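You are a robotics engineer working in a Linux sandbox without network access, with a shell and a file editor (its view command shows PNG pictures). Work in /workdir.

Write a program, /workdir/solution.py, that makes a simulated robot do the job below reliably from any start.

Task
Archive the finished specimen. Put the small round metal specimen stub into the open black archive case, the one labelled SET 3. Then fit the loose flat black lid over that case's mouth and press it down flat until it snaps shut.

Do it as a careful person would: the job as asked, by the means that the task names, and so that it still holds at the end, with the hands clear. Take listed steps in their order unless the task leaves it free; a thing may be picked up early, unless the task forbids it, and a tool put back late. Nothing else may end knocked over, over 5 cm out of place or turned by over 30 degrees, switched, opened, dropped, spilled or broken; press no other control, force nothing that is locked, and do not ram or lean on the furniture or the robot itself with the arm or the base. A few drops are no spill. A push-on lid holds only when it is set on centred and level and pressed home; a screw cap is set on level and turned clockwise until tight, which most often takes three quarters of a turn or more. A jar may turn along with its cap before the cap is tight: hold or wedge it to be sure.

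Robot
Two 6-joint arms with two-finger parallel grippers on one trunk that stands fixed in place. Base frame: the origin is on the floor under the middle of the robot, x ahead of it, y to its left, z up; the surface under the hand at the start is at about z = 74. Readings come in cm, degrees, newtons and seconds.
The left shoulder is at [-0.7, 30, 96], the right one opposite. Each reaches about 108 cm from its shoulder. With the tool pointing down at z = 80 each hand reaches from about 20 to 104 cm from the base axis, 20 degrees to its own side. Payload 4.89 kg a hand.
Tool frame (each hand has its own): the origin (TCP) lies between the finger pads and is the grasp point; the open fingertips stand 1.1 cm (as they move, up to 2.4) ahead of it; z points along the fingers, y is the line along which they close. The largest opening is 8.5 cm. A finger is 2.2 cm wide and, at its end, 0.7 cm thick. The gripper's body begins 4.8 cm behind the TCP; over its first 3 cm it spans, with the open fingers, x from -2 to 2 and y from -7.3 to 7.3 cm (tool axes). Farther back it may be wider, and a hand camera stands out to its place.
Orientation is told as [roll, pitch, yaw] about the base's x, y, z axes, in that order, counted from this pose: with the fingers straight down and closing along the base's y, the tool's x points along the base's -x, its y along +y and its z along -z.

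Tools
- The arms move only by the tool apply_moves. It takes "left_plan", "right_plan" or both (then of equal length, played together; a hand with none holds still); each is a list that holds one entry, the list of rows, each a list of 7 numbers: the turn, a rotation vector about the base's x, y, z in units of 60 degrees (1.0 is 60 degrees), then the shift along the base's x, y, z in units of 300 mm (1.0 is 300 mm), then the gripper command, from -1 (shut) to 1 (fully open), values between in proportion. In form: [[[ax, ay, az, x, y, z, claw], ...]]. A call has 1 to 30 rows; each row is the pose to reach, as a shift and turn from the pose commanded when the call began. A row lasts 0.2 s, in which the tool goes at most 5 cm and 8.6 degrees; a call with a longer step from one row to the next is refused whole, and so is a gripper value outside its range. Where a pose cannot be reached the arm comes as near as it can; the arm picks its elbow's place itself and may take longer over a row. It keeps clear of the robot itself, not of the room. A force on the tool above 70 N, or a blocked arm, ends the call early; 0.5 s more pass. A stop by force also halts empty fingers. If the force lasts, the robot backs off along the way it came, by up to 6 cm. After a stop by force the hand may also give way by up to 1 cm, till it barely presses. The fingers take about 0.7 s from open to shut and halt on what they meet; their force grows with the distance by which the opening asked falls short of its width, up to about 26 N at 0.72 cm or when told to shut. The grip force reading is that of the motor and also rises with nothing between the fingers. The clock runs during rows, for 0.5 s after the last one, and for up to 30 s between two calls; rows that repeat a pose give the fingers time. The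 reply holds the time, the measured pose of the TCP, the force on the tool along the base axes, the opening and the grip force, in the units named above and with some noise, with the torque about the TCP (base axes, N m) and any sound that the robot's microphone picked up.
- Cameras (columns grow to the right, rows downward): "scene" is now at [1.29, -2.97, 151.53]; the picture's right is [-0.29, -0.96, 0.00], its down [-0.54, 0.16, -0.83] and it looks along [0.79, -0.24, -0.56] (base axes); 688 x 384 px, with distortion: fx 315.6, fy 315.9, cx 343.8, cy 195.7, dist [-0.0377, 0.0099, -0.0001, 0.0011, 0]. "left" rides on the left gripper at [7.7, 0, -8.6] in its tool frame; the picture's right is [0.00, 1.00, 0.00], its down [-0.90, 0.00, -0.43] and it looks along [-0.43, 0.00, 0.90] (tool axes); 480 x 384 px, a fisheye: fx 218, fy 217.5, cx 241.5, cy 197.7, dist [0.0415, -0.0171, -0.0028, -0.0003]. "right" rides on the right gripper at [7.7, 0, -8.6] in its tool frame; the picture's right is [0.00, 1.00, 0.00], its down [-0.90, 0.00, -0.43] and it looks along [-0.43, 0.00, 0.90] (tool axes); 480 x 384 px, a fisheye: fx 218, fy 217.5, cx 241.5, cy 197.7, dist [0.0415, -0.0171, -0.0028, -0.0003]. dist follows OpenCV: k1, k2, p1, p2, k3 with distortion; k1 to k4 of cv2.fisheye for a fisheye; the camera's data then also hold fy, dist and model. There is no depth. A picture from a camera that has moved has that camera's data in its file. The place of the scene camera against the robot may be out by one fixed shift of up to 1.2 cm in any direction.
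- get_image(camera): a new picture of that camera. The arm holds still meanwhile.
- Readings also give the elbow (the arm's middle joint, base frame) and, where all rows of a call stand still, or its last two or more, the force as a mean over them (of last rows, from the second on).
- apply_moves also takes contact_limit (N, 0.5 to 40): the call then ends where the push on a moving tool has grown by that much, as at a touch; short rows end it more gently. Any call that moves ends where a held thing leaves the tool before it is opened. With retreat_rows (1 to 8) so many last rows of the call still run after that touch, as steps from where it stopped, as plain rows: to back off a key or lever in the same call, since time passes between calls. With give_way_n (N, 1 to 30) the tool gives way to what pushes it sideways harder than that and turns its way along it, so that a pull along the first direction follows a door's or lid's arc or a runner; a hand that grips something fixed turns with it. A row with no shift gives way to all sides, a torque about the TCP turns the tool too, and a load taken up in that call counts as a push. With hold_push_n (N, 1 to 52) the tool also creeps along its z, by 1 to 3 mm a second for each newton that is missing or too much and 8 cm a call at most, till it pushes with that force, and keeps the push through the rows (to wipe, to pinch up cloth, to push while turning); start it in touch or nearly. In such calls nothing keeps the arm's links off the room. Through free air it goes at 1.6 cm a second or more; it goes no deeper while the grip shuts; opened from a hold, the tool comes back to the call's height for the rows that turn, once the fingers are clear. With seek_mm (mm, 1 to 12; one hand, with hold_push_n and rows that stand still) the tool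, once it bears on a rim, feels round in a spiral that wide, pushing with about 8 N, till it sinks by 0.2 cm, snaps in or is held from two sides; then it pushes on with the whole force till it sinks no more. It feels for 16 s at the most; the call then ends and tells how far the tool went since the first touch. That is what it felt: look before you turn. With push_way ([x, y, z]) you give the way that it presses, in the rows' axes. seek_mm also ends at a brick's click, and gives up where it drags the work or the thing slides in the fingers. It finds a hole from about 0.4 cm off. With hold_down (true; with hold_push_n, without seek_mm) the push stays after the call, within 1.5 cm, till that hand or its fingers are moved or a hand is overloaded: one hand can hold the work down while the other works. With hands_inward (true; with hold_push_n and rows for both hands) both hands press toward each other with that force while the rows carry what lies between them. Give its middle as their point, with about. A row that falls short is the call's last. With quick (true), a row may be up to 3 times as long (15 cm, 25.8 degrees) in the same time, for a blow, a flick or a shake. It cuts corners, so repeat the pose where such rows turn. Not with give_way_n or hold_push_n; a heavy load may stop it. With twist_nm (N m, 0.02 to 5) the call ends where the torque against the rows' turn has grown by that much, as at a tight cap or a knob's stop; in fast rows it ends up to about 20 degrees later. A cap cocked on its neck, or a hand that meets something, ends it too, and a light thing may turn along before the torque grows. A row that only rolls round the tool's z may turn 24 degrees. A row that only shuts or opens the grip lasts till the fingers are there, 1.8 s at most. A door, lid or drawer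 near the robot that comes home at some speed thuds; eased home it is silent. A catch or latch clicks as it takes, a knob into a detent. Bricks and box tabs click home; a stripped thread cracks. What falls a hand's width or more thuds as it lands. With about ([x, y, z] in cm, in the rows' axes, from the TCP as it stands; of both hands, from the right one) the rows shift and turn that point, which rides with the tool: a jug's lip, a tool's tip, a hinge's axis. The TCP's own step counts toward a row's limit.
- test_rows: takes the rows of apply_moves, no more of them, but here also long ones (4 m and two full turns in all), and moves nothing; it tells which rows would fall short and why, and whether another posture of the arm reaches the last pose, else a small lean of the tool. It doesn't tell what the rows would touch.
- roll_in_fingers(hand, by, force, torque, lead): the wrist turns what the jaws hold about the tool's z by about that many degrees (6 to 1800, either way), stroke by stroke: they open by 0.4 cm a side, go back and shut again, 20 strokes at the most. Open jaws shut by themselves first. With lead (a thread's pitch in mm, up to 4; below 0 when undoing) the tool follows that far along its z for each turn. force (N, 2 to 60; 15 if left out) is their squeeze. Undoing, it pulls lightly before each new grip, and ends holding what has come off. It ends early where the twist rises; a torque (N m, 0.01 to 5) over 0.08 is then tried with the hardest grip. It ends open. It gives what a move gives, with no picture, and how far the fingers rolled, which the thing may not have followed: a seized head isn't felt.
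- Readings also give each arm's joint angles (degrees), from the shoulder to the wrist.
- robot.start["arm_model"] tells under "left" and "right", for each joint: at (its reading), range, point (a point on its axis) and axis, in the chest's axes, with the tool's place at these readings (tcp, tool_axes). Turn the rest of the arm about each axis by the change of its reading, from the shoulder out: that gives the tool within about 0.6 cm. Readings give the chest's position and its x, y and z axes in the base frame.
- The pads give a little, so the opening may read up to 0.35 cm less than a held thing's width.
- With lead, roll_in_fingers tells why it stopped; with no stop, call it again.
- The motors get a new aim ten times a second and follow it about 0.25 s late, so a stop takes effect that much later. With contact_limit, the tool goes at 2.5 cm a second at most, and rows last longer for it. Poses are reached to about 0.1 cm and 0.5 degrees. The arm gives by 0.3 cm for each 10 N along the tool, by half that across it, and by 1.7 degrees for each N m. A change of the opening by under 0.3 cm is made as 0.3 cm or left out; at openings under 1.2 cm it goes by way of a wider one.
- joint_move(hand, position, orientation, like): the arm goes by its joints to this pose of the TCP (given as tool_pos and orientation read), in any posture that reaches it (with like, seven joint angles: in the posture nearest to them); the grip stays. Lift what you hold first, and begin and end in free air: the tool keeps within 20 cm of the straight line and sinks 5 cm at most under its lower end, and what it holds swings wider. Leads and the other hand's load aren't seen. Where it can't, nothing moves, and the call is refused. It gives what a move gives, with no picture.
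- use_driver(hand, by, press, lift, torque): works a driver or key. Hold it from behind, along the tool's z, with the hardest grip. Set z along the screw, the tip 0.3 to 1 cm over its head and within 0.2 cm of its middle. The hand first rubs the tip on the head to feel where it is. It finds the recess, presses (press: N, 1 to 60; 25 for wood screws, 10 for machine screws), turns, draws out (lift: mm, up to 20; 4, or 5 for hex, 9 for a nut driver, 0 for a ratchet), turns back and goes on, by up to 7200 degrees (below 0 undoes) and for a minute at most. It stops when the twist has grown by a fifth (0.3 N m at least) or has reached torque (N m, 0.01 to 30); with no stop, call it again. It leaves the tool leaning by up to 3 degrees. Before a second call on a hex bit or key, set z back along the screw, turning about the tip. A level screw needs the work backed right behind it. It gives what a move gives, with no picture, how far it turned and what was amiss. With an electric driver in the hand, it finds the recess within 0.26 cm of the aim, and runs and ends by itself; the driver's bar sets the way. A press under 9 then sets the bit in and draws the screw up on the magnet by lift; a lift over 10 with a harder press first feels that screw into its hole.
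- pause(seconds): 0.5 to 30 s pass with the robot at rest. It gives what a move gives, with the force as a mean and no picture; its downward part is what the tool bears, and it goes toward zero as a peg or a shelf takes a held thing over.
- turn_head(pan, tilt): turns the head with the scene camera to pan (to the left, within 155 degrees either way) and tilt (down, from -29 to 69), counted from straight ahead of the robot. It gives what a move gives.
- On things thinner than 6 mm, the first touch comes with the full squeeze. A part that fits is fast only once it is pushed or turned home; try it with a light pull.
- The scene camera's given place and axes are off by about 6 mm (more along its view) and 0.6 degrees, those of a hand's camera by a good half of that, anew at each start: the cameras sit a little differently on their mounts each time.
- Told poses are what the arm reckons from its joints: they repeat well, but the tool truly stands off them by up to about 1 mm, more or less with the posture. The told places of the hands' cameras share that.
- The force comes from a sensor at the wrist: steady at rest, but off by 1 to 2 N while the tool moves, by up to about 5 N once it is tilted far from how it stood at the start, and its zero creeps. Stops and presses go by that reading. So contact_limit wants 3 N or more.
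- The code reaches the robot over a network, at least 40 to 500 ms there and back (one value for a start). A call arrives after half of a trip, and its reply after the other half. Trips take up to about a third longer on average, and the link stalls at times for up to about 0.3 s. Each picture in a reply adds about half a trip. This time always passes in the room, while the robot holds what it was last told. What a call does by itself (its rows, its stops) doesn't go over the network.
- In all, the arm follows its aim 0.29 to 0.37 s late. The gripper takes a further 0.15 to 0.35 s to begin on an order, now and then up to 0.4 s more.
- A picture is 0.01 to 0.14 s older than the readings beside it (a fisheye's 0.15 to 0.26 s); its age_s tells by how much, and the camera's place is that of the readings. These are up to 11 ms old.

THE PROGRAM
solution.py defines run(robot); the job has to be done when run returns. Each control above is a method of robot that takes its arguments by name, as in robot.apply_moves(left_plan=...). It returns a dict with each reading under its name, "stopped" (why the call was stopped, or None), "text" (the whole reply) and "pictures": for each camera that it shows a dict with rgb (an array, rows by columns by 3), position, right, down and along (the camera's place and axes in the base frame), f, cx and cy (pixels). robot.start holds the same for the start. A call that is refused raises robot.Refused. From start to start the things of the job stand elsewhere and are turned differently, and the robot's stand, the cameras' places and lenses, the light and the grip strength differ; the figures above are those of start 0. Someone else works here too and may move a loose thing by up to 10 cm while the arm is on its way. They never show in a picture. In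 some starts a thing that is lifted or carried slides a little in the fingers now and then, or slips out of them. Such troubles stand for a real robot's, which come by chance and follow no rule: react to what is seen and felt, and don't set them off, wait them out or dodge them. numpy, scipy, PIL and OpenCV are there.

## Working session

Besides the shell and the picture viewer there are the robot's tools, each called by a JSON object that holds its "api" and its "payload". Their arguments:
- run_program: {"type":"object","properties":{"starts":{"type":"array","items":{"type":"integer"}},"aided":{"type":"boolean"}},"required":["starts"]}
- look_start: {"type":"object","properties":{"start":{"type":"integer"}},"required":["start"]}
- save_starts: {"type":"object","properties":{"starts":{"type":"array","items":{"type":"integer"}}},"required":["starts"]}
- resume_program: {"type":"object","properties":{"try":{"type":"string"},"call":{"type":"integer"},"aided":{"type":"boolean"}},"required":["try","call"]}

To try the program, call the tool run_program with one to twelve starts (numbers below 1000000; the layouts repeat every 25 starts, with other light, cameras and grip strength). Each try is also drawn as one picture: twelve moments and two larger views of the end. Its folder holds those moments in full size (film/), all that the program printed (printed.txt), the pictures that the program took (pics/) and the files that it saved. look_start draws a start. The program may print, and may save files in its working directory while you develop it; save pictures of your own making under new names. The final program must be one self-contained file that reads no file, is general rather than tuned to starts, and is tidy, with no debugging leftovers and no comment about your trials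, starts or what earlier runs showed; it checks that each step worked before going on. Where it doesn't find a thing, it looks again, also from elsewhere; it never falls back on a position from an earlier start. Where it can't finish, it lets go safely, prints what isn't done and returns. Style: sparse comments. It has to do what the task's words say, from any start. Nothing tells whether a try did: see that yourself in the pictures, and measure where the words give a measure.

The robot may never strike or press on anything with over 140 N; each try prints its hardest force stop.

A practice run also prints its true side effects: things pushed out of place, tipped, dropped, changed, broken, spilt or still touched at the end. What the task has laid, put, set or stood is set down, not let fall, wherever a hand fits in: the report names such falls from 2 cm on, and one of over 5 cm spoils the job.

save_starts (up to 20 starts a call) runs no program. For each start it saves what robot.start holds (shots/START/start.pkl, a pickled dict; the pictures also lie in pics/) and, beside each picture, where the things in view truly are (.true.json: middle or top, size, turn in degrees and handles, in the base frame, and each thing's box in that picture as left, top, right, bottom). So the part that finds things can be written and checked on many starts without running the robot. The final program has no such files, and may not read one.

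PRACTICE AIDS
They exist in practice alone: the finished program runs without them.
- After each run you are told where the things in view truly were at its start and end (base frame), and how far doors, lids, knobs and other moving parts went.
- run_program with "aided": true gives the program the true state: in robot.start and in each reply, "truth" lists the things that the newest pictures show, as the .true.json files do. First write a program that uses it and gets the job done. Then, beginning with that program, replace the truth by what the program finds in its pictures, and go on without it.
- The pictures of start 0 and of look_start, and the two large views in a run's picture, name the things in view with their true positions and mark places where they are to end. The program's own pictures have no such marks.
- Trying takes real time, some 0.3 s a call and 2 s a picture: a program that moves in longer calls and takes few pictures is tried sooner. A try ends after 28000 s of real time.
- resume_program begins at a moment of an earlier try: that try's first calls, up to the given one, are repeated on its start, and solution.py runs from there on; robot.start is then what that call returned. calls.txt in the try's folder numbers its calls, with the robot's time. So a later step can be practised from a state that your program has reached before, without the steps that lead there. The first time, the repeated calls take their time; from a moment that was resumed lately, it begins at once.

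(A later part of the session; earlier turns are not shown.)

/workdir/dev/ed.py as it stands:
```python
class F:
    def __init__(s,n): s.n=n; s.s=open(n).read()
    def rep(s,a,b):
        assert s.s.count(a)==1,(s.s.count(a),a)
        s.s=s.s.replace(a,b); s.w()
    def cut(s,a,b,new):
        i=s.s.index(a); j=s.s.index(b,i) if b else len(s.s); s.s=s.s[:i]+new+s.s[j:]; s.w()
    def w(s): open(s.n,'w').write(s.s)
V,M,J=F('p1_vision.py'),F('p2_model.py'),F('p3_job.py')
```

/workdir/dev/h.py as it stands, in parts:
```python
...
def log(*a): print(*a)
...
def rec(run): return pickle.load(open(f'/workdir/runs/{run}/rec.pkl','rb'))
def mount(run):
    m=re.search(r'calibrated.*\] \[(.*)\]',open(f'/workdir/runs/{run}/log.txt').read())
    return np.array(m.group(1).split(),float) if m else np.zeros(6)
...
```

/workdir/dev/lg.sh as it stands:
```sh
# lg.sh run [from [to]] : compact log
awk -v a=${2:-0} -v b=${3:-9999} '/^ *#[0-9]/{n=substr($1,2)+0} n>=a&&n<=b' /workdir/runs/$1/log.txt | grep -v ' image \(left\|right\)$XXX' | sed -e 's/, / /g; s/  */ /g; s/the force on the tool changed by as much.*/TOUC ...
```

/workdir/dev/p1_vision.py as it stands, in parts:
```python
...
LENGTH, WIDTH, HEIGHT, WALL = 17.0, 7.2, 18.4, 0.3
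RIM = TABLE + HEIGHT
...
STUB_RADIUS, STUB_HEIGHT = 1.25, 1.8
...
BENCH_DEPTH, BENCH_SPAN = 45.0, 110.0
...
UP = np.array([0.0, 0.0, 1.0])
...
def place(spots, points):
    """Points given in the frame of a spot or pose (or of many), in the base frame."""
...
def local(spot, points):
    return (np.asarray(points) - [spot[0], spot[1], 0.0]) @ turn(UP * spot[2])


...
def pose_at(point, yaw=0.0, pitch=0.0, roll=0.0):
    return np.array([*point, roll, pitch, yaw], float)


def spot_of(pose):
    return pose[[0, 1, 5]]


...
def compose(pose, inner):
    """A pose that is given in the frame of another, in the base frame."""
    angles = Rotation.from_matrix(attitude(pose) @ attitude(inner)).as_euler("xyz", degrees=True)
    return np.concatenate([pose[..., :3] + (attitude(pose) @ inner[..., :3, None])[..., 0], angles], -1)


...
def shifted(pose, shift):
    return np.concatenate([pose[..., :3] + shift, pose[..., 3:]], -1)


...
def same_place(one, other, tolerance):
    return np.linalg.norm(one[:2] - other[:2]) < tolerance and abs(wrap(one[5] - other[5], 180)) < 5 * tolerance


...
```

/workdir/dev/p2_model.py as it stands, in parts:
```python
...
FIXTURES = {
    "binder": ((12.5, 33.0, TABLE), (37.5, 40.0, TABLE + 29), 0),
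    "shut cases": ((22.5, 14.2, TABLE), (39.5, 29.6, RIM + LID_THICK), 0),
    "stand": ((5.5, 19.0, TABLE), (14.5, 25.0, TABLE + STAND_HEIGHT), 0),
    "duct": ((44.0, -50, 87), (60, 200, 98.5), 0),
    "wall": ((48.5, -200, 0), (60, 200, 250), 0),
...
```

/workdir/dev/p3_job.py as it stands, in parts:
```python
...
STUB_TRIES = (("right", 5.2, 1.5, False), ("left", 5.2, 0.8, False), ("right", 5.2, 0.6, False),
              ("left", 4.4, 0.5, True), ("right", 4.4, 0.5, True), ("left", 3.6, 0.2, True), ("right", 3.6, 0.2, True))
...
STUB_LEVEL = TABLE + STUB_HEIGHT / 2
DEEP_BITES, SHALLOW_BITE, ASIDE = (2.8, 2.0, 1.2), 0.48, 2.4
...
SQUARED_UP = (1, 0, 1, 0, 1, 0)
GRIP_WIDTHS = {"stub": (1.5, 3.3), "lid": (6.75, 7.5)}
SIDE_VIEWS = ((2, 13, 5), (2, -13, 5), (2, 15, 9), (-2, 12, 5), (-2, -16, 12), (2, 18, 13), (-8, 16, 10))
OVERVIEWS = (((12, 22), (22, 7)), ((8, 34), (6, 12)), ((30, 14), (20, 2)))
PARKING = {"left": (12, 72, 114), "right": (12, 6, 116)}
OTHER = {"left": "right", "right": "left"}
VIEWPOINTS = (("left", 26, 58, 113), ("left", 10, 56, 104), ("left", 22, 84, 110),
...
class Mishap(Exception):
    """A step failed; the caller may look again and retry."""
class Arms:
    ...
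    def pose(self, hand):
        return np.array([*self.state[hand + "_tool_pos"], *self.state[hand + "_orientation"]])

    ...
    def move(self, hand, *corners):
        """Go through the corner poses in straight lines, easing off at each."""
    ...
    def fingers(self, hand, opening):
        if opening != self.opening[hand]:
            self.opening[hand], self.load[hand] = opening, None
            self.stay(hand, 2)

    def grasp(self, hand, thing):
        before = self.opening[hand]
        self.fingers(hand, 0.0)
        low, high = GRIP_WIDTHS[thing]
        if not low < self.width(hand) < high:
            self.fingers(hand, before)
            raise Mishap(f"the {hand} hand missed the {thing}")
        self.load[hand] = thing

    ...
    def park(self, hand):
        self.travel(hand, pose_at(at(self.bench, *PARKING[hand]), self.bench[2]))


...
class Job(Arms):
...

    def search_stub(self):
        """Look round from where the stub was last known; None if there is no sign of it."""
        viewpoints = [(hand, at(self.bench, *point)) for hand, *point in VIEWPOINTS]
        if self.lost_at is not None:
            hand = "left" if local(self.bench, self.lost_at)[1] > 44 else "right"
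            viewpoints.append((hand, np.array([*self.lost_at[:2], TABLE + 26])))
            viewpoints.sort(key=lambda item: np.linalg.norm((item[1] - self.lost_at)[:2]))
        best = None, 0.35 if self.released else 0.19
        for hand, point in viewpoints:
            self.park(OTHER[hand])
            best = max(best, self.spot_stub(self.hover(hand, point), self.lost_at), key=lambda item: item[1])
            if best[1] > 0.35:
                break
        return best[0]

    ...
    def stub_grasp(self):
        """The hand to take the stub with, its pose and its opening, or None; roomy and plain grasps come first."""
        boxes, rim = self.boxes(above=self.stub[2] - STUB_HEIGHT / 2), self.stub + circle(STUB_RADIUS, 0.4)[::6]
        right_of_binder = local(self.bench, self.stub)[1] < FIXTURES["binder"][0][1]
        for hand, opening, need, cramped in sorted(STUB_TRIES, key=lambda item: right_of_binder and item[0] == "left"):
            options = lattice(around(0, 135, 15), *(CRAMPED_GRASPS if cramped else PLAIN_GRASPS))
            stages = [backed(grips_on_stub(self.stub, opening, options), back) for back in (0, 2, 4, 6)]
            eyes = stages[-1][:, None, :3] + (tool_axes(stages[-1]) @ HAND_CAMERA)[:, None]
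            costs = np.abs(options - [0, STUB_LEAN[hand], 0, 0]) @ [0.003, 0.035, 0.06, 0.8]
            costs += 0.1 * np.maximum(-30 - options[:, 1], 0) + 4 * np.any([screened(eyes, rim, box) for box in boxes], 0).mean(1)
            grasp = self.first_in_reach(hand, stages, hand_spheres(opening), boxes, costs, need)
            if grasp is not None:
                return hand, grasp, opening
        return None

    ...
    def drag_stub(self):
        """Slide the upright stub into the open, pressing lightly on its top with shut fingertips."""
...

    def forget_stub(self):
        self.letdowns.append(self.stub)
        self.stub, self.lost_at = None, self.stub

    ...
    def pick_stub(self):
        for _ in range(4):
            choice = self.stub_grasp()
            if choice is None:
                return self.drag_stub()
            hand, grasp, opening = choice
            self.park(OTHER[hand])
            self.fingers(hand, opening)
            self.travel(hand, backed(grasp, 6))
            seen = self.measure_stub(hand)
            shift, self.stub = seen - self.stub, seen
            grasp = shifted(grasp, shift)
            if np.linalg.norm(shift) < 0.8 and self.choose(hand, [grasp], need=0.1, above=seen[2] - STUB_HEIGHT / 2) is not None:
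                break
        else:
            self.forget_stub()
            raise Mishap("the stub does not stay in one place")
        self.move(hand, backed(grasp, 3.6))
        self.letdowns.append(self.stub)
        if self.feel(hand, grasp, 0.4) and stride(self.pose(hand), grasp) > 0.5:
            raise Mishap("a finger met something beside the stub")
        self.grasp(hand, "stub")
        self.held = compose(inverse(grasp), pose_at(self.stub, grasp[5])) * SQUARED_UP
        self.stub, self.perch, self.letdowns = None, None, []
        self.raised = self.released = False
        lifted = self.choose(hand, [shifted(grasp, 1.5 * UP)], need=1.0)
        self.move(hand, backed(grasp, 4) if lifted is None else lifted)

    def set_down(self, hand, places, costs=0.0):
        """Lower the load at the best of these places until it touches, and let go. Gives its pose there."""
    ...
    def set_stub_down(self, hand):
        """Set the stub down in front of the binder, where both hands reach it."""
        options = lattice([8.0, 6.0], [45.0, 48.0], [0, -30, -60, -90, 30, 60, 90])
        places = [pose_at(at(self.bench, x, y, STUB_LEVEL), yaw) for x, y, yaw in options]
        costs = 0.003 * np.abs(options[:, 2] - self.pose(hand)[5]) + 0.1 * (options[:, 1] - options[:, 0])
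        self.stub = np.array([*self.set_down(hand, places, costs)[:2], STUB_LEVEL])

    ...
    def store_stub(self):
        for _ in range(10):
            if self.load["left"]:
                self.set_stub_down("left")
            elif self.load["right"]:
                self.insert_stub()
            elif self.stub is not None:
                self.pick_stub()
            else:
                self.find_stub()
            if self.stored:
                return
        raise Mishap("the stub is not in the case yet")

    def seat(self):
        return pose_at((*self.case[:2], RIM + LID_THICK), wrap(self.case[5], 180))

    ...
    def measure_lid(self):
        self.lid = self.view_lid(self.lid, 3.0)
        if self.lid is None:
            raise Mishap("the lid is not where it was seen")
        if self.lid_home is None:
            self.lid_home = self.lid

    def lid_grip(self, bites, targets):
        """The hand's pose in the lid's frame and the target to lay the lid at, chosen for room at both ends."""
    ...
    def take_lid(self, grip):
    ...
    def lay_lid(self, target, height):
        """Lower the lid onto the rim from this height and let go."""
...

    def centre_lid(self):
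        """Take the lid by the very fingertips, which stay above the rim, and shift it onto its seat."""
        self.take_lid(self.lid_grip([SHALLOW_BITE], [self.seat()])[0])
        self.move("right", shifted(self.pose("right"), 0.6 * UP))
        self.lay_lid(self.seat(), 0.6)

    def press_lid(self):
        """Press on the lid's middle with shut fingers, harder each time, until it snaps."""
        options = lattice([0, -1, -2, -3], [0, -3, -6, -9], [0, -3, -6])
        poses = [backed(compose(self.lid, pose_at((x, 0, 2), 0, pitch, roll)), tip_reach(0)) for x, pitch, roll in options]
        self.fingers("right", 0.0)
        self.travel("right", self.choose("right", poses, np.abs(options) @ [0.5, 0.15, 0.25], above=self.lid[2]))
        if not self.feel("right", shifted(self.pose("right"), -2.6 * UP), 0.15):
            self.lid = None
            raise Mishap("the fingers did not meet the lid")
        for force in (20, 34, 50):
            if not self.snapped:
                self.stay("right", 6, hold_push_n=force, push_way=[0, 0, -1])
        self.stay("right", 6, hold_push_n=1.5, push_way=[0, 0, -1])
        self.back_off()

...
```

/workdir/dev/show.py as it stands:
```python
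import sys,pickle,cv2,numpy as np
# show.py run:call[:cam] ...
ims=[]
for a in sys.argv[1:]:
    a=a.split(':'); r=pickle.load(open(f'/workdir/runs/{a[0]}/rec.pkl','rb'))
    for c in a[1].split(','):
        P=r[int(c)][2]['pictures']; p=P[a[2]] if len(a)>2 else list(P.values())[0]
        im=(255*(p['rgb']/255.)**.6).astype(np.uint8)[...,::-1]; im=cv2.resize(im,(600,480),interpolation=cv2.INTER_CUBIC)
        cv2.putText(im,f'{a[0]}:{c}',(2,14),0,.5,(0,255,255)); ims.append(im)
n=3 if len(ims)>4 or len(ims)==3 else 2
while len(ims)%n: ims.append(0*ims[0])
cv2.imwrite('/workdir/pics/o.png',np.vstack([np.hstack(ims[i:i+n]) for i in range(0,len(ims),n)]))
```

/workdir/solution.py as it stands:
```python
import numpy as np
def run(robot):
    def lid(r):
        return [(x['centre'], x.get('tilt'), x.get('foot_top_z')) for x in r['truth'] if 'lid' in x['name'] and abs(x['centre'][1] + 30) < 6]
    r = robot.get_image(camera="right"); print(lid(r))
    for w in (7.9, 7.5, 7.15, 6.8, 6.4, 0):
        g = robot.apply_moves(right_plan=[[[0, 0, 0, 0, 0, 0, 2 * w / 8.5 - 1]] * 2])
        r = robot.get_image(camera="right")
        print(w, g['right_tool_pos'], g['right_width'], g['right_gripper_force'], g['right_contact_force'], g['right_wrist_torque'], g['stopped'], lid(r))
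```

```bash
cd /workdir/dev; cat mkx.sh; cat x7.py; grep "^bench\|^calib" ../runs/040_start110/log.txt; cat > x9.py <<'EOF'

def run(robot):
    global SHALLOW_BITE
    job = Job(robot)
    job.bench = np.array([54.07, -37.08, 0.11]); job.case = pose_at((79.29, -34.54, RIM), -1.6)
    job.lid = pose_at((79.35, -32.12, 93), -1.73); job.lid_home = pose_at((64, -15, 78.1)); job.mount["right"] = MOUNT
    def truth():
        r = robot.get_image(camera="right")
        return [(x['centre'], x.get('tilt'), x['yaw']) for x in r['truth'] if 'case' in x['name'] and abs(x['centre'][1] + 32) < 6]
    for bite in (0.9, 0.75, 0.62):
        job.take_lid(job.lid_grip([bite], [job.seat()])[0])
        job.move("right", shifted(job.pose("right"), 1.0 * UP))
        log("HELD", bite, job.pose("right"), truth())
        job.lay_lid(job.seat(), 1.0)
        job.measure_lid()
        log("LAID", truth())
        job.take_lid(job.lid_grip([0.55], [job.seat()])[0])
        job.move("right", shifted(job.pose("right"), 0.8 * UP))
        log("HELD back", job.pose("right"), truth())
        job.lay_lid(compose(job.seat(), pose_at((0, 2.4, 0))), 0.8)
        job.measure_lid()
EOF
python3 - <<'EOF'
from h import *
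m=mount('040_start110'); s=open('x9.py').read().replace('MOUNT',f'np.array({m.tolist()})'); open('x9.py','w').write(s)
EOF
sh mkx.sh x9.py
```

```text
cd /workdir/dev; (cat p1_vision.py p2_model.py p3_job.py; echo; cat $1; cat spy.py) > ../solution.py; python3 -m py_compile ../solution.py
def run(robot):
    def tr(g):
        return [{k:t[k] for k in t if k in ('centre','tilt','turn')} for t in g.get("truth",[]) if t["name"].endswith("stub")]
    print(tr(robot.start))
    for i in range(8):
        g=robot.get_image(camera="right"); print(g.get("time_s"),tr(g))
        robot.pause(seconds=2.0)
bench [ 54.24 -37.6    0.01] 0.38 case [ 80.24 -35.6   92.4    0.     0.     0.01]
calibrated 4 [ 79.28 -34.64  92.4   -0.    -0.    -1.74] [ 0.18 -0.06 -0.34  0.03  0.23  0.12]
bench [ 54.07 -37.12   0.11] lid [ 64.02 -15.11  78.1    0.     0.     0.11]
```

{"api": "resume_program", "payload": {"try": "040_start110", "call": 72, "aided": true}}

```text
start 110: the program crashed; ended at 176 s after 0 calls; force stops 0; side effects: none; picture: runs/042_start110/film.png
truly, at the start (base frame, cm): specimen stub middle [74.6, 8.6, 74.9], turned -20.0 degrees; slide archive case middle [79.4, -34.6, 83.2], turned 88.0 degrees; sputter coater power switch middle [54.3, -55.0, 88.5], turned to -0.0 degrees (shut 0.0, open 36.0); sputter coater lid middle [72.8, -64.5, 115.4], turned to -0.0 degrees (shut 0.0, open 88.0); sputter coater pump button middle [46.8, -58.0, 80.7], slid to -0.0 (shut 0.0, open 0.3); sputter coater timer knob middle [54.7, -67.0, 88.0], turned to 0.0 degrees (shut 0.0, open 180.0)
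truly, at the end (base frame, cm): specimen stub middle [79.7, -35.2, 75.2], turned -144.0 degrees; slide archive case middle [79.4, -34.5, 83.2], turned 89.0 degrees; slide archive case lid middle [79.4, -32.1, 92.7], turned -92.0 degrees; slide archive case lid middle [85.0, -19.2, 92.7], turned -90.0 degrees; slide archive case middle [85.0, -19.2, 83.2], turned -90.0 degrees; slide archive case lid middle [85.0, -11.0, 92.7], turned -90.0 degrees; slide archive case middle [85.0, -11.0, 83.2], turned -90.0 degrees; ring binder middle [79.0, -0.5, 88.5], turned -90.0 degrees; filament box middle [64.0, -15.0, 75.7], turned 0.0 degrees; sputter coater lid middle [72.8, -64.5, 115.4], turned to -0.0 degrees (shut 0.0, open 88.0); sputter coater power switch middle [54.3, -55.0, 88.5], turned to -0.0 degrees (shut 0.0, open 36.0); printed sheet middle [69.0, 27.0, 74.0], its own corners [[59.7, 12.0, 74.1], [81.2, 14.3, 74.0], [78.3, 42.0, 74.0], [56.8, 39.7, 74.0]], 100% lying open
truly, parts that move: sputter coater power switch turns from 0 (shut) to 36 (open) degrees: -0 at the start, -0 to -0 on the way, -0 at the end; sputter coater lid turns from 0 (shut) to 88 (open) degrees: -0 at the start, -0 to -0 on the way, -0 at the end; sputter coater pump button slides from 0 (shut) to 3 (open) mm: -0 at the start, -0 to -0 on the way, -0 at the end; sputter coater timer knob turns from 0 (shut) to 180 (open) degrees: 0 at the start, 0 to 0 on the way, 0 at the end; plastic tower top drawer slides from 0 (shut) to 260 (open) mm: 0 at the start, 0 to 0 on the way, 0 at the end
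Traceback (most recent call last):
  File "solution.py", line 1370, in run
    _run(s)
    ~~~~^^^
  File "solution.py", line 1336, in run
    job.take_lid(job.lid_grip([bite], [job.seat()])[0])
                 ~~~~~~~~~~~~^^^^^^^^^^^^^^^^^^^^^^
  File "solution.py", line 1162, in lid_grip
    raise Mishap("the hand has no room to take the lid")
<run_path>.Mishap: the hand has no room to take the lid
```

```bash
cd /workdir/dev; python3 - <<'EOF'
s=open('x9.py').read()
s=s.replace("job.take_lid(job.lid_grip([bite], [job.seat()])[0])","job.take_lid(shifted(job.lid_grip([0.48], [job.seat()])[0], (0.48 - bite) * UP))")
s=s.replace("job.take_lid(job.lid_grip([0.55], [job.seat()])[0])","job.take_lid(shifted(job.lid_grip([0.48], [job.seat()])[0], -0.1 * UP))")
open('x9.py','w').write(s)
EOF
sh mkx.sh x9.py
```

```text
(no output)
```

{"api": "resume_program", "payload": {"try": "040_start110", "call": 72, "aided": true}}

```text
start 110: the program crashed; ended at 239 s after 37 calls; force stops 0; side effects: archive case/cap is still touched; picture: runs/043_start110/film.png
truly, at the start (base frame, cm): specimen stub middle [74.6, 8.6, 74.9], turned -20.0 degrees; slide archive case middle [79.4, -34.6, 83.2], turned 88.0 degrees; sputter coater power switch middle [54.3, -55.0, 88.5], turned to -0.0 degrees (shut 0.0, open 36.0); sputter coater lid middle [72.8, -64.5, 115.4], turned to -0.0 degrees (shut 0.0, open 88.0); sputter coater pump button middle [46.8, -58.0, 80.7], slid to -0.0 (shut 0.0, open 0.3); sputter coater timer knob middle [54.7, -67.0, 88.0], turned to 0.0 degrees (shut 0.0, open 180.0)
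truly, at the end (base frame, cm): specimen stub middle [79.7, -35.3, 75.2], turned -144.0 degrees; slide archive case middle [79.4, -34.5, 83.2], turned 89.0 degrees; slide archive case lid middle [79.7, -31.4, 92.7], turned -92.0 degrees; slide archive case lid middle [85.0, -19.2, 92.7], turned -90.0 degrees; slide archive case middle [85.0, -19.2, 83.2], turned -90.0 degrees; slide archive case lid middle [85.0, -11.0, 92.7], turned -90.0 degrees; slide archive case middle [85.0, -11.0, 83.2], turned -90.0 degrees; filament box middle [64.0, -15.0, 75.7], turned 0.0 degrees; ring binder middle [79.0, -0.5, 88.5], turned -90.0 degrees; printed sheet middle [69.0, 27.0, 74.0], its own corners [[59.7, 12.0, 74.1], [81.2, 14.3, 74.0], [78.3, 42.0, 74.0], [56.8, 39.7, 74.0]], 100% lying open
truly, parts that move: sputter coater power switch turns from 0 (shut) to 36 (open) degrees: -0 at the start, -0 to -0 on the way, -0 at the end; sputter coater lid turns from 0 (shut) to 88 (open) degrees: -0 at the start, -0 to -0 on the way, -0 at the end; sputter coater pump button slides from 0 (shut) to 3 (open) mm: -0 at the start, -0 to -0 on the way, -0 at the end; sputter coater timer knob turns from 0 (shut) to 180 (open) degrees: 0 at the start, 0 to 0 on the way, 0 at the end
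Traceback (most recent call last):
  File "solution.py", line 1370, in run
    _run(s)
    ~~~~^^^
  File "solution.py", line 1339, in run
    job.lay_lid(job.seat(), 1.0)
    ~~~~~~~~~~~^^^^^^^^^^^^^^^^^
  File "solution.py", line 1204, in lay_lid
    self.settle("right", shifted(goal, height * UP), 0.07)
    ~~~~~~~~~~~^^^^^^^^^^^^^^^^^^^^^^^^^^^^^^^^^^^^^^^^^^^
  File "solution.py", line 728, in settle
    self.move(hand, goal)
    ~~~~~~~~~^^^^^^^^^^^^
  File "solution.py", line 690, in move
    if self.play(hand, poses)["stopped"] or np.linalg.norm(self.state[hand + "_contact_force"]) > 10:
       ~~~~~~~~~^^^^^^^^^^^^^
  File "solution.py", line 675, in play
    raise Mishap(f"the {load} slipped out of the {hand} hand")
<run_path>.Mishap: the lid slipped out of the right hand
```

```bash
cd /workdir/dev; sh lg.sh 043_start110 | grep -v "image\|^ *File\|~~\|\^\^" | cut -c1-190 | head -60
```

```text
grip (array([-0.22 0. 1.28 0. -8. 0. ]) array([ 79.29 -34.54 93. 0. 0. -1.6 ])) 1.3
 #1 t177.8 r [79.19 -32.12 96.92] [0.0 -8.2 -1.6] w8.52 g0.1 F[0.0 0.6 0.7] 
 #2 t179.3 r [79.11 -32.11 95.2] [0.1 -7.6 -2.1] w8.52 g0.1 F[-0.2 -0.1 0.9] 
 #3 t181.5 r [79.13 -32.11 93.86] [0.0 -8.2 -1.6] w8.52 g0.1 F[-0.8 0.4 0.8] CL 
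 #4 t184.2 r [79.14 -32.11 93.88] [0.0 -8.2 -1.6] w7.2 g42.6 F[-0.8 0.5 1.0] 
 #5 t185.7 r [79.12 -32.11 94.86] [0.0 -8.2 -1.6] w7.2 g42.8 F[-0.6 0.2 0.4] 
HELD 0.9 [ 79.12 -32.11 94.86 0. -8.2 -1.6 ] [([79.4 -34.5 83.2] 0 89.0) ([79.4 -32.1 93.7] 0 -92.0)]
 #7 t187.6 r [79.06 -34.55 94.91] [0.0 -8.2 -1.6] w7.2 g42.6 F[-0.4 0.5 0.2] 
 #8 t191.1 r [79.06 -34.56 94.01] [0.0 -8.2 -1.6] w7.2 g42.4 F[-0.3 0.2 1.9] CL row 13  TOUCH
 #9 t193.0 pause r [79.06 -34.56 94.01] [0.0 -8.2 -1.6] w7.2 g42.3 F[-0.5 0.2 1.4] ['seconds'] 
seat [-0.02 -0.03 0.13 -0. -0. -0. ]
 #10 t194.8 r [79.06 -34.56 94.01] [0.0 -8.2 -1.6] w7.68 g0.1 F[-0.5 0.3 0.8] 
 #11 t196.4 r [79.09 -34.56 96.86] [0.0 -8.2 -1.6] w7.68 g0.0 F[-0.7 0.0 0.0] 
 #12 t198.1 r [80.76 -30.49 100.02] [-0.2 -0.1 -1.6] w7.68 g0.0 F[-0.2 -0.3 0.3] 
 #13 t199.9 r [80.78 -30.51 100.0] [-0.2 -0.1 -1.6] w8.52 g0.1 F[-0.6 0.1 0.4] 
lid [ 79.32 -34.61 93. -0. -0. -1.68] [ 0.03 -0.07 0. -0. -0. -0.08] 0.0
LAID [([79.4 -34.5 83.2] 0 89.0) ([79.4 -34.5 92.8] 0 -92.0)]
grip (array([-0.22 0. 1.28 0. -8. 0. ]) array([ 79.29 -34.54 93. 0. 0. -1.6 ])) 1.3
 #16 t202.7 r [79.09 -34.61 96.83] [0.0 -7.7 -1.6] w8.52 g0.0 F[-0.6 0.8 0.6] 
 #17 t204.2 r [79.11 -34.58 95.3] [-0.1 -8.2 -1.6] w8.52 g0.0 F[-0.7 0.4 0.8] 
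 #18 t206.2 r [79.18 -34.61 94.18] [-0.1 -8.2 -1.6] w8.52 g0.2 F[-1.0 0.3 0.8] CL 
 #19 t208.8 r [79.18 -34.59 94.22] [0.0 -8.1 -1.9] w7.2 g43.4 F[-0.6 0.5 0.6] 
 #20 t210.3 r [79.11 -34.63 95.02] [0.0 -8.2 -1.9] w7.2 g42.4 F[-0.3 0.4 -0.1] 
HELD back [ 79.11 -34.63 95.02 0. -8.2 -1.9 ] [([79.4 -34.5 83.2] 0 89.0) ([79.3 -34.6 93.6] 0 -92.0)]
 #22 t212.2 r [79.24 -32.19 94.94] [0.0 -8.1 -1.4] w7.2 g42.4 F[-1.0 -0.3 0.3] 
 #23 t215.8 r [79.26 -32.05 94.07] [0.1 -8.3 -1.8] w7.2 g42.7 F[-1.0 0.3 1.2] CL row 14  TOUCH
 #24 t217.6 pause r [79.27 -32.05 94.12] [0.2 -8.0 -1.8] w7.2 g42.1 F[-0.6 0.1 1.5] ['seconds'] 
seat [ 0.06 0.09 -0.1 0.2 0.1 -0.2 ]
 #25 t219.5 r [79.19 -32.08 94.1] [0.2 -8.0 -1.8] w7.56 g0.2 F[-0.7 0.3 0.5] 
 #26 t221.2 r [79.21 -32.18 97.01] [0.2 -8.0 -1.8] w7.56 g0.1 F[-0.7 0.2 0.0] 
 #27 t222.8 r [80.86 -32.18 100.03] [-0.1 -0.1 -1.3] w7.56 g0.1 F[-0.4 0.1 -0.1] 
 #28 t224.7 r [80.85 -32.19 100.01] [-0.1 0.0 -1.3] w8.52 g0.0 F[-0.6 0.2 -0.2] 
lid [ 79.31 -32.1 93. -0. -0. -1.58] [-0.05 2.44 0. -0. -0. 0.02] 0.25
grip (array([-0.22 0. 1.28 0. -8. 0. ]) array([ 79.29 -34.54 93. 0. 0. -1.6 ])) 1.3
 #30 t227.0 r [79.08 -32.1 96.77] [-0.1 -8.0 -1.7] w8.52 g0.0 F[0.0 0.2 0.8] 
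 #31 t228.5 r [79.1 -32.04 95.27] [-0.2 -7.9 -1.7] w8.52 g0.0 F[-0.5 0.0 1.1] 
 #32 t230.7 r [79.15 -32.1 94.01] [0.2 -8.1 -1.5] w8.52 g0.0 F[-0.6 0.6 1.0] CL 
 #33 t233.5 r [79.14 -32.1 94.03] [0.1 -8.1 -1.4] w7.2 g43.0 F[-1.1 0.9 1.5] 
 #34 t234.9 r [79.12 -32.1 95.0] [0.1 -8.0 -1.4] w7.2 g43.1 F[-0.8 0.6 -0.4] 
HELD 0.75 [ 79.12 -32.1 95. 0.1 -8. -1.4 ] [([79.4 -34.5 83.2] 0 89.0) ([79.3 -32.1 93.7] 0 -91.0)]
 #36 t237.0 r [79.12 -34.56 95.06] [0.2 -8.1 -1.4] w5.93 g1.7 F[-0.7 0.7 0.7] row 2  the held thing left the tool; the commanded pose is now the measured one 
 #37 t238.8 pause r [79.09 -34.54 95.41] [0.3 -8.1 -1.5] w0.0 g32.7 F[-1.6 0.4 6.8] ['seconds'] 
LOST lid [25.19 2.49 94.38]
Traceback (most recent call last):
<run_path>.Mishap: the lid slipped out of the right hand
```

```bash
cd /workdir/dev; sh lg.sh 040_start115 50 108 | grep -v "^ *#[0-9]* image" | cut -c1-150; python3 - <<'EOF'
from h import *
r=rec('040_start115')
for c in range(90,112):
    if r[c][0]=='apply_moves':
        t=r[c][2]['text']; ex=[l for l in t.split('\n') if not l.startswith(('left_','right_','time','chest','head','right joints','left joints'))]
        if ex: print(c,ex,r[c][2]['right_joint angles'])
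EOF
```

```text
 #50 t130.6 r [51.79 9.83 76.73] [-0.4 -20.0 0.1] w5.24 g0.0 F[-0.2 -1.1 0.3] CL 
 #51 t132.6 r [51.78 9.83 76.73] [-0.3 -20.0 0.1] w2.44 g42.5 F[0.2 -0.7 0.1] 
 #52 t133.9 r [51.76 9.83 78.33] [0.2 -20.1 -0.1] w2.44 g42.7 F[-0.2 -0.5 -0.7] 
insertion [ 51.11 -32.42 85. 0. 0. -79.8 ]
 #53 t137.1 r [52.08 -9.19 82.77] [0.1 -20.1 0.1] w0.0 g34.7 F[0.0 -0.5 -0.2] row 9  the held thing left the tool; the commanded pose is now the measu
 #54 t138.9 pause r [52.08 -9.18 82.77] [0.0 -20.1 0.1] w0.0 g34.2 F[0.0 -0.5 0.3] ['seconds'] 
LOST stub [ 8.43 28.06 80.91]
MISHAP the stub slipped out of the right hand
 #55 t141.6 r [52.47 -9.19 100.0] [0.0 -0.1 0.1] w0.0 g34.5 F[0.0 -0.9 -0.2] 
 #56 t143.9 r [52.55 -9.24 99.99] [-0.1 -0.1 -0.2] w8.52 g0.1 F[0.1 0.1 0.0] 
spot stub [61.09 38.29 74.9 ] 0.16
 #58 t150.3 r [56.12 -15.2 110.03] [0.2 0.2 -0.2] w8.52 g0.1 F[-0.2 -0.1 -0.2] 
spot stub [61.36 38.51 74.9 ] 0.21
 #60 t157.1 r [49.13 2.74 103.95] [0.1 0.2 -0.2] w8.52 g0.0 F[-0.1 0.0 0.4] 
spot stub [66.48 39.4 74.9 ] 0.16
 #62 t165.1 r [58.11 -33.24 112.05] [-0.2 -0.2 -0.1] w8.52 g0.1 F[-0.5 0.2 -0.3] 
spot stub [ 67.28 -17.51 93.9 ] 0.14
 #64 t171.0 r [56.0 -31.2 116.02] [0.3 -0.1 0.4] w8.52 g0.0 F[-0.4 -0.3 -0.5] 
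 #65 t173.5 l [54.13 18.71 104.0] [0.1 0.0 -0.4] w8.52 g0.1 F[-0.4 -0.1 1.0] 
spot stub [ 48.4 -12.26 74.9 ] 0.23
 #67 t180.4 l [56.25 34.79 113.98] [0.0 0.0 0.1] w8.52 g0.0 F[0.4 -0.2 0.7] 
 #68 t182.9 r [74.18 -29.31 111.97] [-0.2 0.2 -0.1] w8.52 g0.0 F[-0.5 0.0 -0.1] 
spot stub [ 81.57 -14.17 93.9 ] 0.15
 #70 t189.6 r [56.02 -31.21 116.0] [-0.1 -0.2 -0.2] w8.52 g0.1 F[0.1 -0.1 -0.4] 
 #71 t192.4 l [70.16 20.68 113.01] [-0.2 0.2 0.0] w8.52 g0.1 F[0.1 0.2 0.5] 
spot stub [51.04 33. 74.9 ] 0.18
 #73 t199.9 l [66.2 46.79 109.99] [-0.1 0.0 0.0] w8.52 g0.1 F[0.0 -0.2 0.6] 
spot stub [54.3 -9.53 74.9 ] 0.18
MISHAP no hand can get at the stub
 #75 t207.8 l [56.25 34.75 114.0] [0.0 0.0 0.0] w8.52 g0.0 F[0.0 0.0 1.0] 
 #76 t210.9 r [48.36 -12.29 99.97] [-0.1 -0.1 -0.2] w8.52 g0.0 F[-0.4 0.0 0.1] 
spot stub [61.01 38.22 74.9 ] 0.17
 #78 t217.2 r [56.13 -15.28 110.05] [-0.1 -0.1 -0.1] w8.52 g0.0 F[-0.6 0.2 0.2] 
spot stub [57.44 37.85 74.9 ] 0.18
 #80 t224.2 r [49.14 2.84 104.0] [0.3 -0.2 -0.2] w8.52 g0.1 F[0.4 -0.4 -0.1] 
spot stub [61.04 38.8 74.9 ] 0.2
 #82 t232.5 r [58.1 -33.35 112.0] [0.2 0.4 -0.1] w8.52 g0.0 F[-0.2 0.0 -0.3] 
spot stub [ 67.18 -17.58 93.9 ] 0.15
 #84 t239.2 r [74.06 -29.18 112.0] [0.0 0.0 -0.1] w8.52 g0.0 F[-0.6 -0.4 -0.5] 
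spot stub [ 81.13 -17.57 93.9 ] 0.12
 #86 t246.1 r [56.08 -31.27 115.97] [0.0 -0.1 -0.1] w8.52 g0.0 F[-0.2 -0.1 -0.3] 
 #87 t248.6 l [54.18 18.72 103.96] [0.0 0.0 0.0] w8.52 g0.0 F[-0.2 0.2 0.5] 
spot stub [ 48.38 -12.3 74.9 ] 0.24
 #89 t255.6 l [70.16 20.79 113.06] [0.0 0.1 -0.5] w8.52 g0.2 F[-0.5 -0.1 0.6] 
spot stub [ 80.61 -18.81 93.9 ] 0.19
 #91 t263.1 l [66.21 46.74 110.04] [0.0 -0.2 0.0] w8.52 g0.0 F[-0.3 -0.2 0.4] 
spot stub [61.26 40.29 74.9 ] 0.2
MISHAP no hand can get at the stub
 #93 t270.4 l [56.22 34.68 113.98] [0.1 -0.2 0.0] w8.52 g0.0 F[0.1 0.4 0.3] 
 #94 t273.6 r [48.39 -12.36 100.04] [0.0 0.0 -0.1] w8.52 g0.1 F[0.1 -0.3 0.3] 
spot stub [53.36 37.32 74.9 ] 0.17
 #96 t279.9 r [56.09 -15.26 109.96] [0.0 0.0 -0.1] w8.52 g0.1 F[-0.5 0.3 -0.1] 
spot stub [61.37 38.47 74.9 ] 0.18
 #98 t286.9 r [49.11 2.85 104.02] [-0.1 0.0 -0.1] w8.52 g0.2 F[-0.6 -0.2 0.1] 
spot stub [61.04 38.78 74.9 ] 0.21
 #100 t295.2 r [58.1 -33.31 111.98] [0.0 0.0 -0.1] w8.52 g0.1 F[-0.2 -0.1 0.4] 
spot stub [ 67.22 -17.49 93.9 ] 0.15
 #102 t301.5 r [74.14 -29.25 112.01] [0.0 0.0 -0.1] w8.52 g0.1 F[-0.1 -0.3 -0.4] 
spot stub [ 81.61 -14.06 93.9 ] 0.13
 #104 t308.2 r [56.05 -31.3 116.01] [0.0 -0.1 -0.1] w8.52 g0.0 F[-0.1 0.1 -0.2] 
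 #105 t311.6 l [54.18 18.83 104.01] [0.1 0.3 0.0] w8.52 g0.0 F[0.0 0.2 0.9] 
spot stub [61.14 39.55 74.9 ] 0.17
 #107 t319.1 l [70.14 20.7 112.96] [0.1 -0.2 -0.5] w8.52 g0.1 F[-0.3 0.4 0.9] 
spot stub [61.56 39.72 74.9 ] 0.19
```

View /workdir/runs/040_start115/film.png

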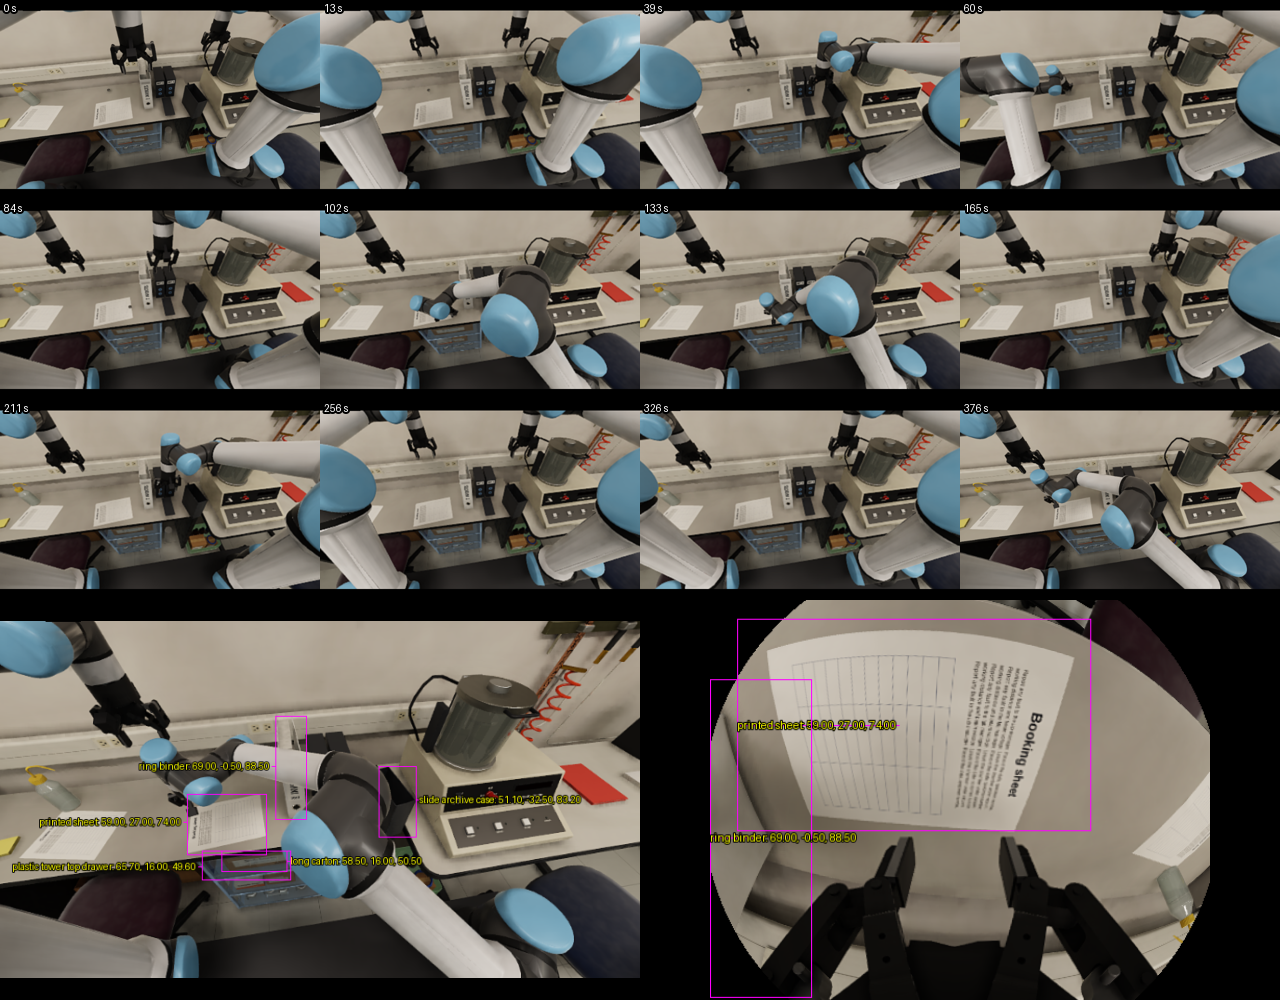

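```bash
cd /workdir/dev; sh lg.sh 040_start115 109 124 | grep -v "^ *#[0-9]* image" | cut -c1-150; python3 - <<'EOF'
from h import *
r=rec('040_start115')
for c in range(109,120):
    if r[c][0]=='apply_moves':
        t=r[c][2]['text']; ex=[l for l in t.split('\n') if not l.startswith(('left_','right_','time','chest','head','right joints','left joints'))]
        print(c,ex,r[c][2]['right_joint angles'],r[c][2]['right_elbow'], np.round(r[c][1].get('right_plan',[[[0]]])[0][-1],2))
EOF
python3 show.py 040_start115:57,61,66,88
```

```text
 #109 t326.3 l [66.24 46.74 110.03] [-0.1 -0.1 0.0] w8.52 g0.0 F[0.0 0.1 0.5] 
spot stub [61.24 40.27 74.9 ] 0.19
 #111 t333.0 l [56.21 34.71 113.96] [0.0 -0.2 0.0] w8.52 g0.1 F[0.2 0.5 0.6] 
 #112 t334.9 r [56.08 -31.28 116.0] [0.0 0.0 -0.1] w5.24 g0.1 F[0.4 -0.3 -0.2] 
 #113 t338.3 r [52.14 -3.2 115.99] [-0.3 -20.2 15.0] w5.24 g0.1 F[0.6 -0.3 0.0] 
 #114 t343.4 r [58.6 38.07 82.39] [0.1 -20.2 14.8] w5.24 g0.0 F[0.1 0.0 -0.2] 
ring None [ 0.28 -0.17 -0.58]
spot stub [56.67 39.17 74.9 ] 0.19
MISHAP the stub is not where it was seen
 #116 t346.6 r [58.39 32.28 87.14] [0.5 -17.2 12.8] w5.24 g0.1 F[0.2 -0.4 -0.6] 
 #117 t347.8 r [58.36 32.19 87.1] [0.4 -17.2 12.8] w5.24 g0.0 F[0.5 0.0 -0.7] 
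MISHAP the right arm did not get where it was sent
 #118 t349.0 r [58.36 32.19 87.12] [0.4 -17.2 12.8] w5.24 g0.1 F[0.2 -0.6 -0.2] 
 #119 t350.1 r [58.36 32.19 87.12] [0.4 -17.2 12.8] w5.24 g0.1 F[0.4 -0.4 -0.3] 
MISHAP the right arm did not get where it was sent
 #120 t351.3 r [58.36 32.2 87.12] [0.4 -17.2 12.8] w5.24 g0.0 F[0.0 0.0 -0.2] 
 #121 t352.5 r [58.36 32.2 87.12] [0.4 -17.2 12.8] w5.24 g0.0 F[0.1 -0.2 -0.3] 
MISHAP the right arm did not get where it was sent
 #122 t353.6 r [58.36 32.19 87.12] [0.4 -17.2 12.8] w5.24 g0.0 F[0.1 -0.6 0.0] 
 #123 t354.8 r [58.36 32.2 87.12] [0.4 -17.2 12.8] w5.24 g0.2 F[0.4 0.2 -0.1] 
MISHAP the right arm did not get where it was sent
 #124 t356.0 r [58.36 32.2 87.12] [0.4 -17.2 12.8] w5.24 g0.0 F[-0.1 -0.1 -0.2] 
109 [] [-3.1, 0.3, 0.0, 87.2, 87.6, 90.0, -3.0] [6.31, -41.31, 138.5] [0]
111 [] [-3.1, 0.3, 0.0, 87.2, 87.6, 90.0, -3.0] [6.31, -41.31, 138.5] [0]
112 [] [-3.1, 0.3, 0.0, 87.2, 87.6, 90.0, -3.0] [6.31, -41.31, 138.5] [0.   0.   0.   0.   0.   0.   0.22]
113 [] [29.3, 3.6, 0.0, 90.9, 114.0, 95.2, 13.5] [8.01, -40.12, 138.41] [ 0.04 -0.33  0.25 -0.13  0.93  0.    0.22]
114 [] [51.7, 72.3, 0.0, 27.5, 116.3, 101.9, 35.1] [30.6, -9.8, 108.89] [ 0.    0.    0.    0.22  1.38 -1.12  0.22]
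116 ['right hand out of reach, approached as far as the arm can: row 6 (row 6: the arm would meet the other arm; short by 2.6 cm and 1.0 degrees)'] [48.9, 60.0, 0.0, 44.1, 118.4, 99.6, 34.8] [29.69, -13.79, 117.29] [-0.04  0.33 -0.25 -0.05 -1.39  1.12  0.22]
117 ['right hand out of reach, approached as far as the arm can: row 1 (row 1: the arm would meet the other arm; short by 0.3 cm and 0.0 degrees)'] [48.9, 59.8, 0.0, 44.4, 118.5, 99.7, 34.8] [29.61, -13.9, 117.39] [-0.04  0.28 -0.21 -0.04 -1.19  0.96  0.22]
118 ['right hand out of reach, approached as far as the arm can: row 1 (row 1: the arm would meet the other arm; short by 0.3 cm and 0.0 degrees)'] [48.9, 59.8, 0.0, 44.3, 118.5, 99.7, 34.8] [29.61, -13.9, 117.39] [ 0.    0.    0.   -0.01 -1.18  0.96  0.22]
119 ['right hand out of reach, approached as far as the arm can: row 1 (row 1: the arm would meet the other arm; short by 0.3 cm and 0.0 degrees)'] [48.9, 59.8, 0.0, 44.3, 118.5, 99.7, 34.8] [29.61, -13.9, 117.39] [ 0.    0.    0.   -0.01 -1.18  0.96  0.22]
```

View /workdir/pics/o.png

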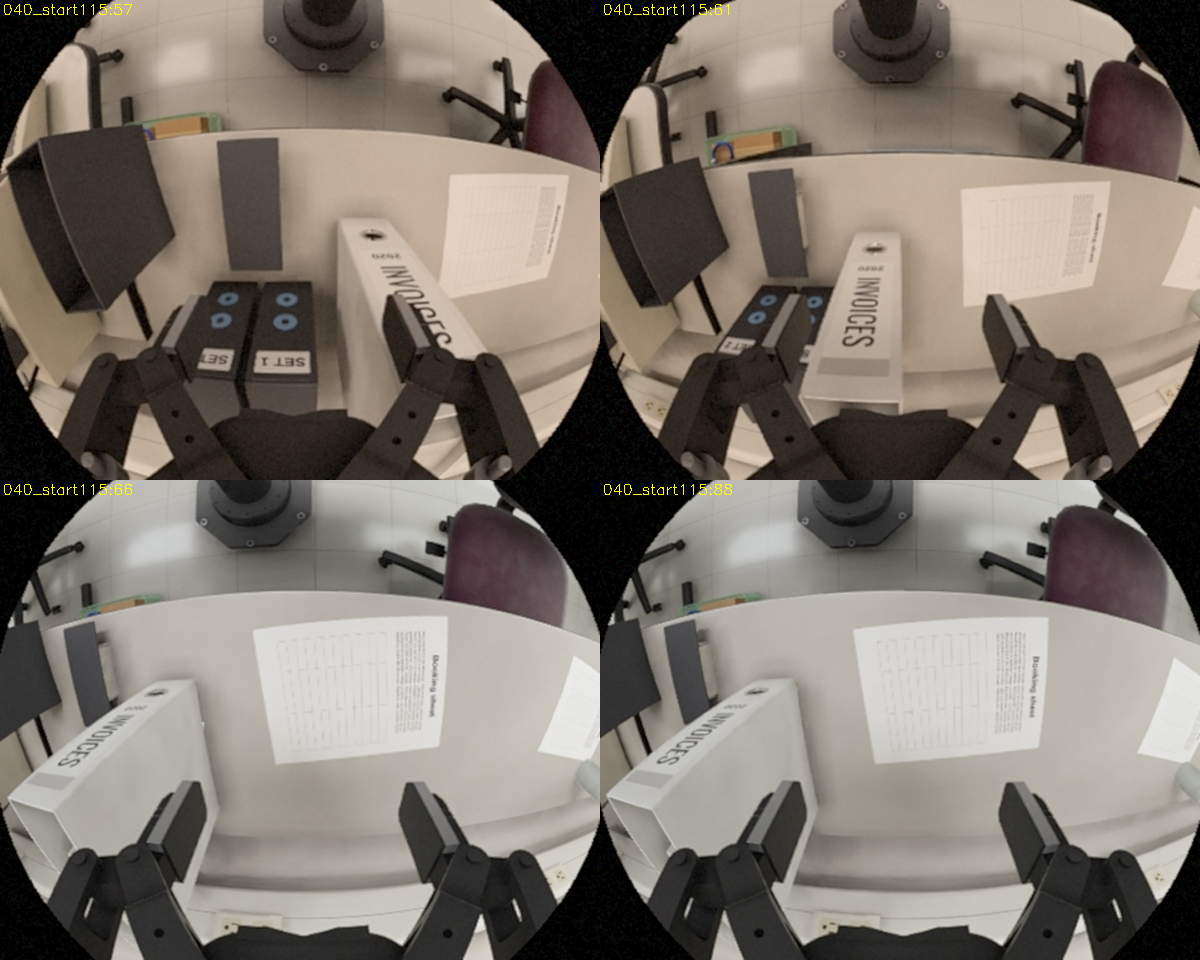

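```bash
cd /workdir/dev; cat > e32.py <<'EOF'
from ed import *
J.rep('''GRIP_WIDTHS = {"stub": (1.5, 3.3), "lid": (6.75, 7.5)}
''','''GRIP_WIDTHS = {"stub": (1.5, 3.3), "lid": (6.75, 7.5)}
# Closing only as far as the full squeeze needs keeps the fingers from flinging a lid that slips.
SQUEEZE = {"stub": 0.0, "lid": WIDTH - 0.95}
''')
J.rep('''        before = self.opening[hand]
        self.fingers(hand, 0.0)
''','''        before = self.opening[hand]
        self.fingers(hand, SQUEEZE[thing])
''')
J.rep('''PARKING = {"left": (12, 72, 114), "right": (12, 6, 116)}
''','''PARKING = {"left": (12, 76, 114), "right": (12, 6, 116)}
# The stretch of the bench where each hand keeps clear of the other, parked one.
STRETCH = {"left": (24, BENCH_SPAN), "right": (-5, 56)}
''')
J.rep('''        right_of_binder = local(self.bench, self.stub)[1] < FIXTURES["binder"][0][1]
        for hand, opening, need, cramped in sorted(STUB_TRIES, key=lambda item: right_of_binder and item[0] == "left"):
''','''        y = local(self.bench, self.stub)[1]
        tries = [item for item in STUB_TRIES if STRETCH[item[0]][0] < y < STRETCH[item[0]][1]]
        for hand, opening, need, cramped in sorted(tries, key=lambda item: item[0] == "left" and y < FIXTURES["binder"][0][1]):
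''')
J.cut('    def centre_lid(self):','    def press_lid(self):','''    def centre_lid(self):
        """Take the lid by the very fingertips and shift it onto its seat."""
        grip, seat = self.lid_grip([SHALLOW_BITE], [self.seat()])
        # An overhanging lid could tip out of so shallow a grip, but leaves room for a deeper one.
        overhang = abs(local(spot_of(seat), self.lid[:3])[1])
        self.take_lid(shifted(grip, -np.interp(overhang, [1.2, 1.6], [0, 0.42]) * UP))
        self.move("right", shifted(self.pose("right"), 0.7 * UP))
        self.lay_lid(seat, 0.7)

''')
J.rep('''        best = None, 0.35 if self.released else 0.19
        for hand, point in viewpoints:
''','''        best = (None, 0.35) if self.released else self.hiding_place()
        for hand, point in viewpoints:
''')
J.rep('''    def search_stub(self):
''','''    def under_lid(self, point):
        if self.lid is None or point[2] > self.lid[2] - STUB_HEIGHT:
            return False
        x, y, _ = np.abs(local(spot_of(self.lid), point))
        return x < LENGTH / 2 + STUB_RADIUS and y < WIDTH / 2 + STUB_RADIUS

    def hiding_place(self):
        """A place under the lid's ends that the lost stub may have rolled to, or None, and the score that would outdo it."""
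        if self.lost_at is not None:
            ends = place(self.bench, [(x, 22, STUB_LEVEL) for x in (3.7, 16.3)])
            for end in sorted(ends, key=lambda end: np.linalg.norm(end - self.lost_at)):
                tried = any(np.linalg.norm(end - other) < 1.5 for other in self.letdowns)
                if np.linalg.norm((end - self.lost_at)[:2]) < 20 and self.under_lid(end) and not tried:
                    return end, 0.25
        return None, 0.19

    def search_stub(self):
''')
J.rep('''    def forget_stub(self):
''','''    def uncover_stub(self):
        """Shift the lid along its stand, away from the stub under its end."""
        self.park("left")
        self.measure_lid()
        way = -np.sign(local(spot_of(self.lid_home), self.stub)[0])
        places = [compose(self.lid_home, pose_at((way * shift, 0, 0))) for shift in (3.2, 2.8, 2.4)]
        if any(same_place(self.lid, place, 0.8) for place in places):
            self.forget_stub()
            raise Mishap("no hand can get at the stub beside the lid's stand")
        self.take_lid(self.lid_grip(DEEP_BITES[1:], places[:1])[0])
        self.move("right", shifted(self.pose("right"), 1.5 * UP))
        self.lid = self.set_down("right", places, np.arange(3))

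    def forget_stub(self):
''')
J.rep('''                return self.drag_stub()
''','''                return self.uncover_stub() if self.under_lid(self.stub) else self.drag_stub()
''')
J.rep('''            if self.load["left"]:
                self.set_stub_down("left")
            elif self.load["right"]:
''','''            if self.load["left"]:
                self.set_stub_down("left")
            elif self.load["right"] == "lid":
                self.lid = self.set_down("right", [self.lid_home])
            elif self.load["right"]:
''')
EOF
python3 e32.py; cat > ../solution.py <<'EOF'
def run(robot):
    for cam in ("left", "right", "scene"):
        r = robot.get_image(camera=cam)
        print([x for x in r["truth"] if "stub" in x["name"]])
EOF
```

```text
(no output)
```

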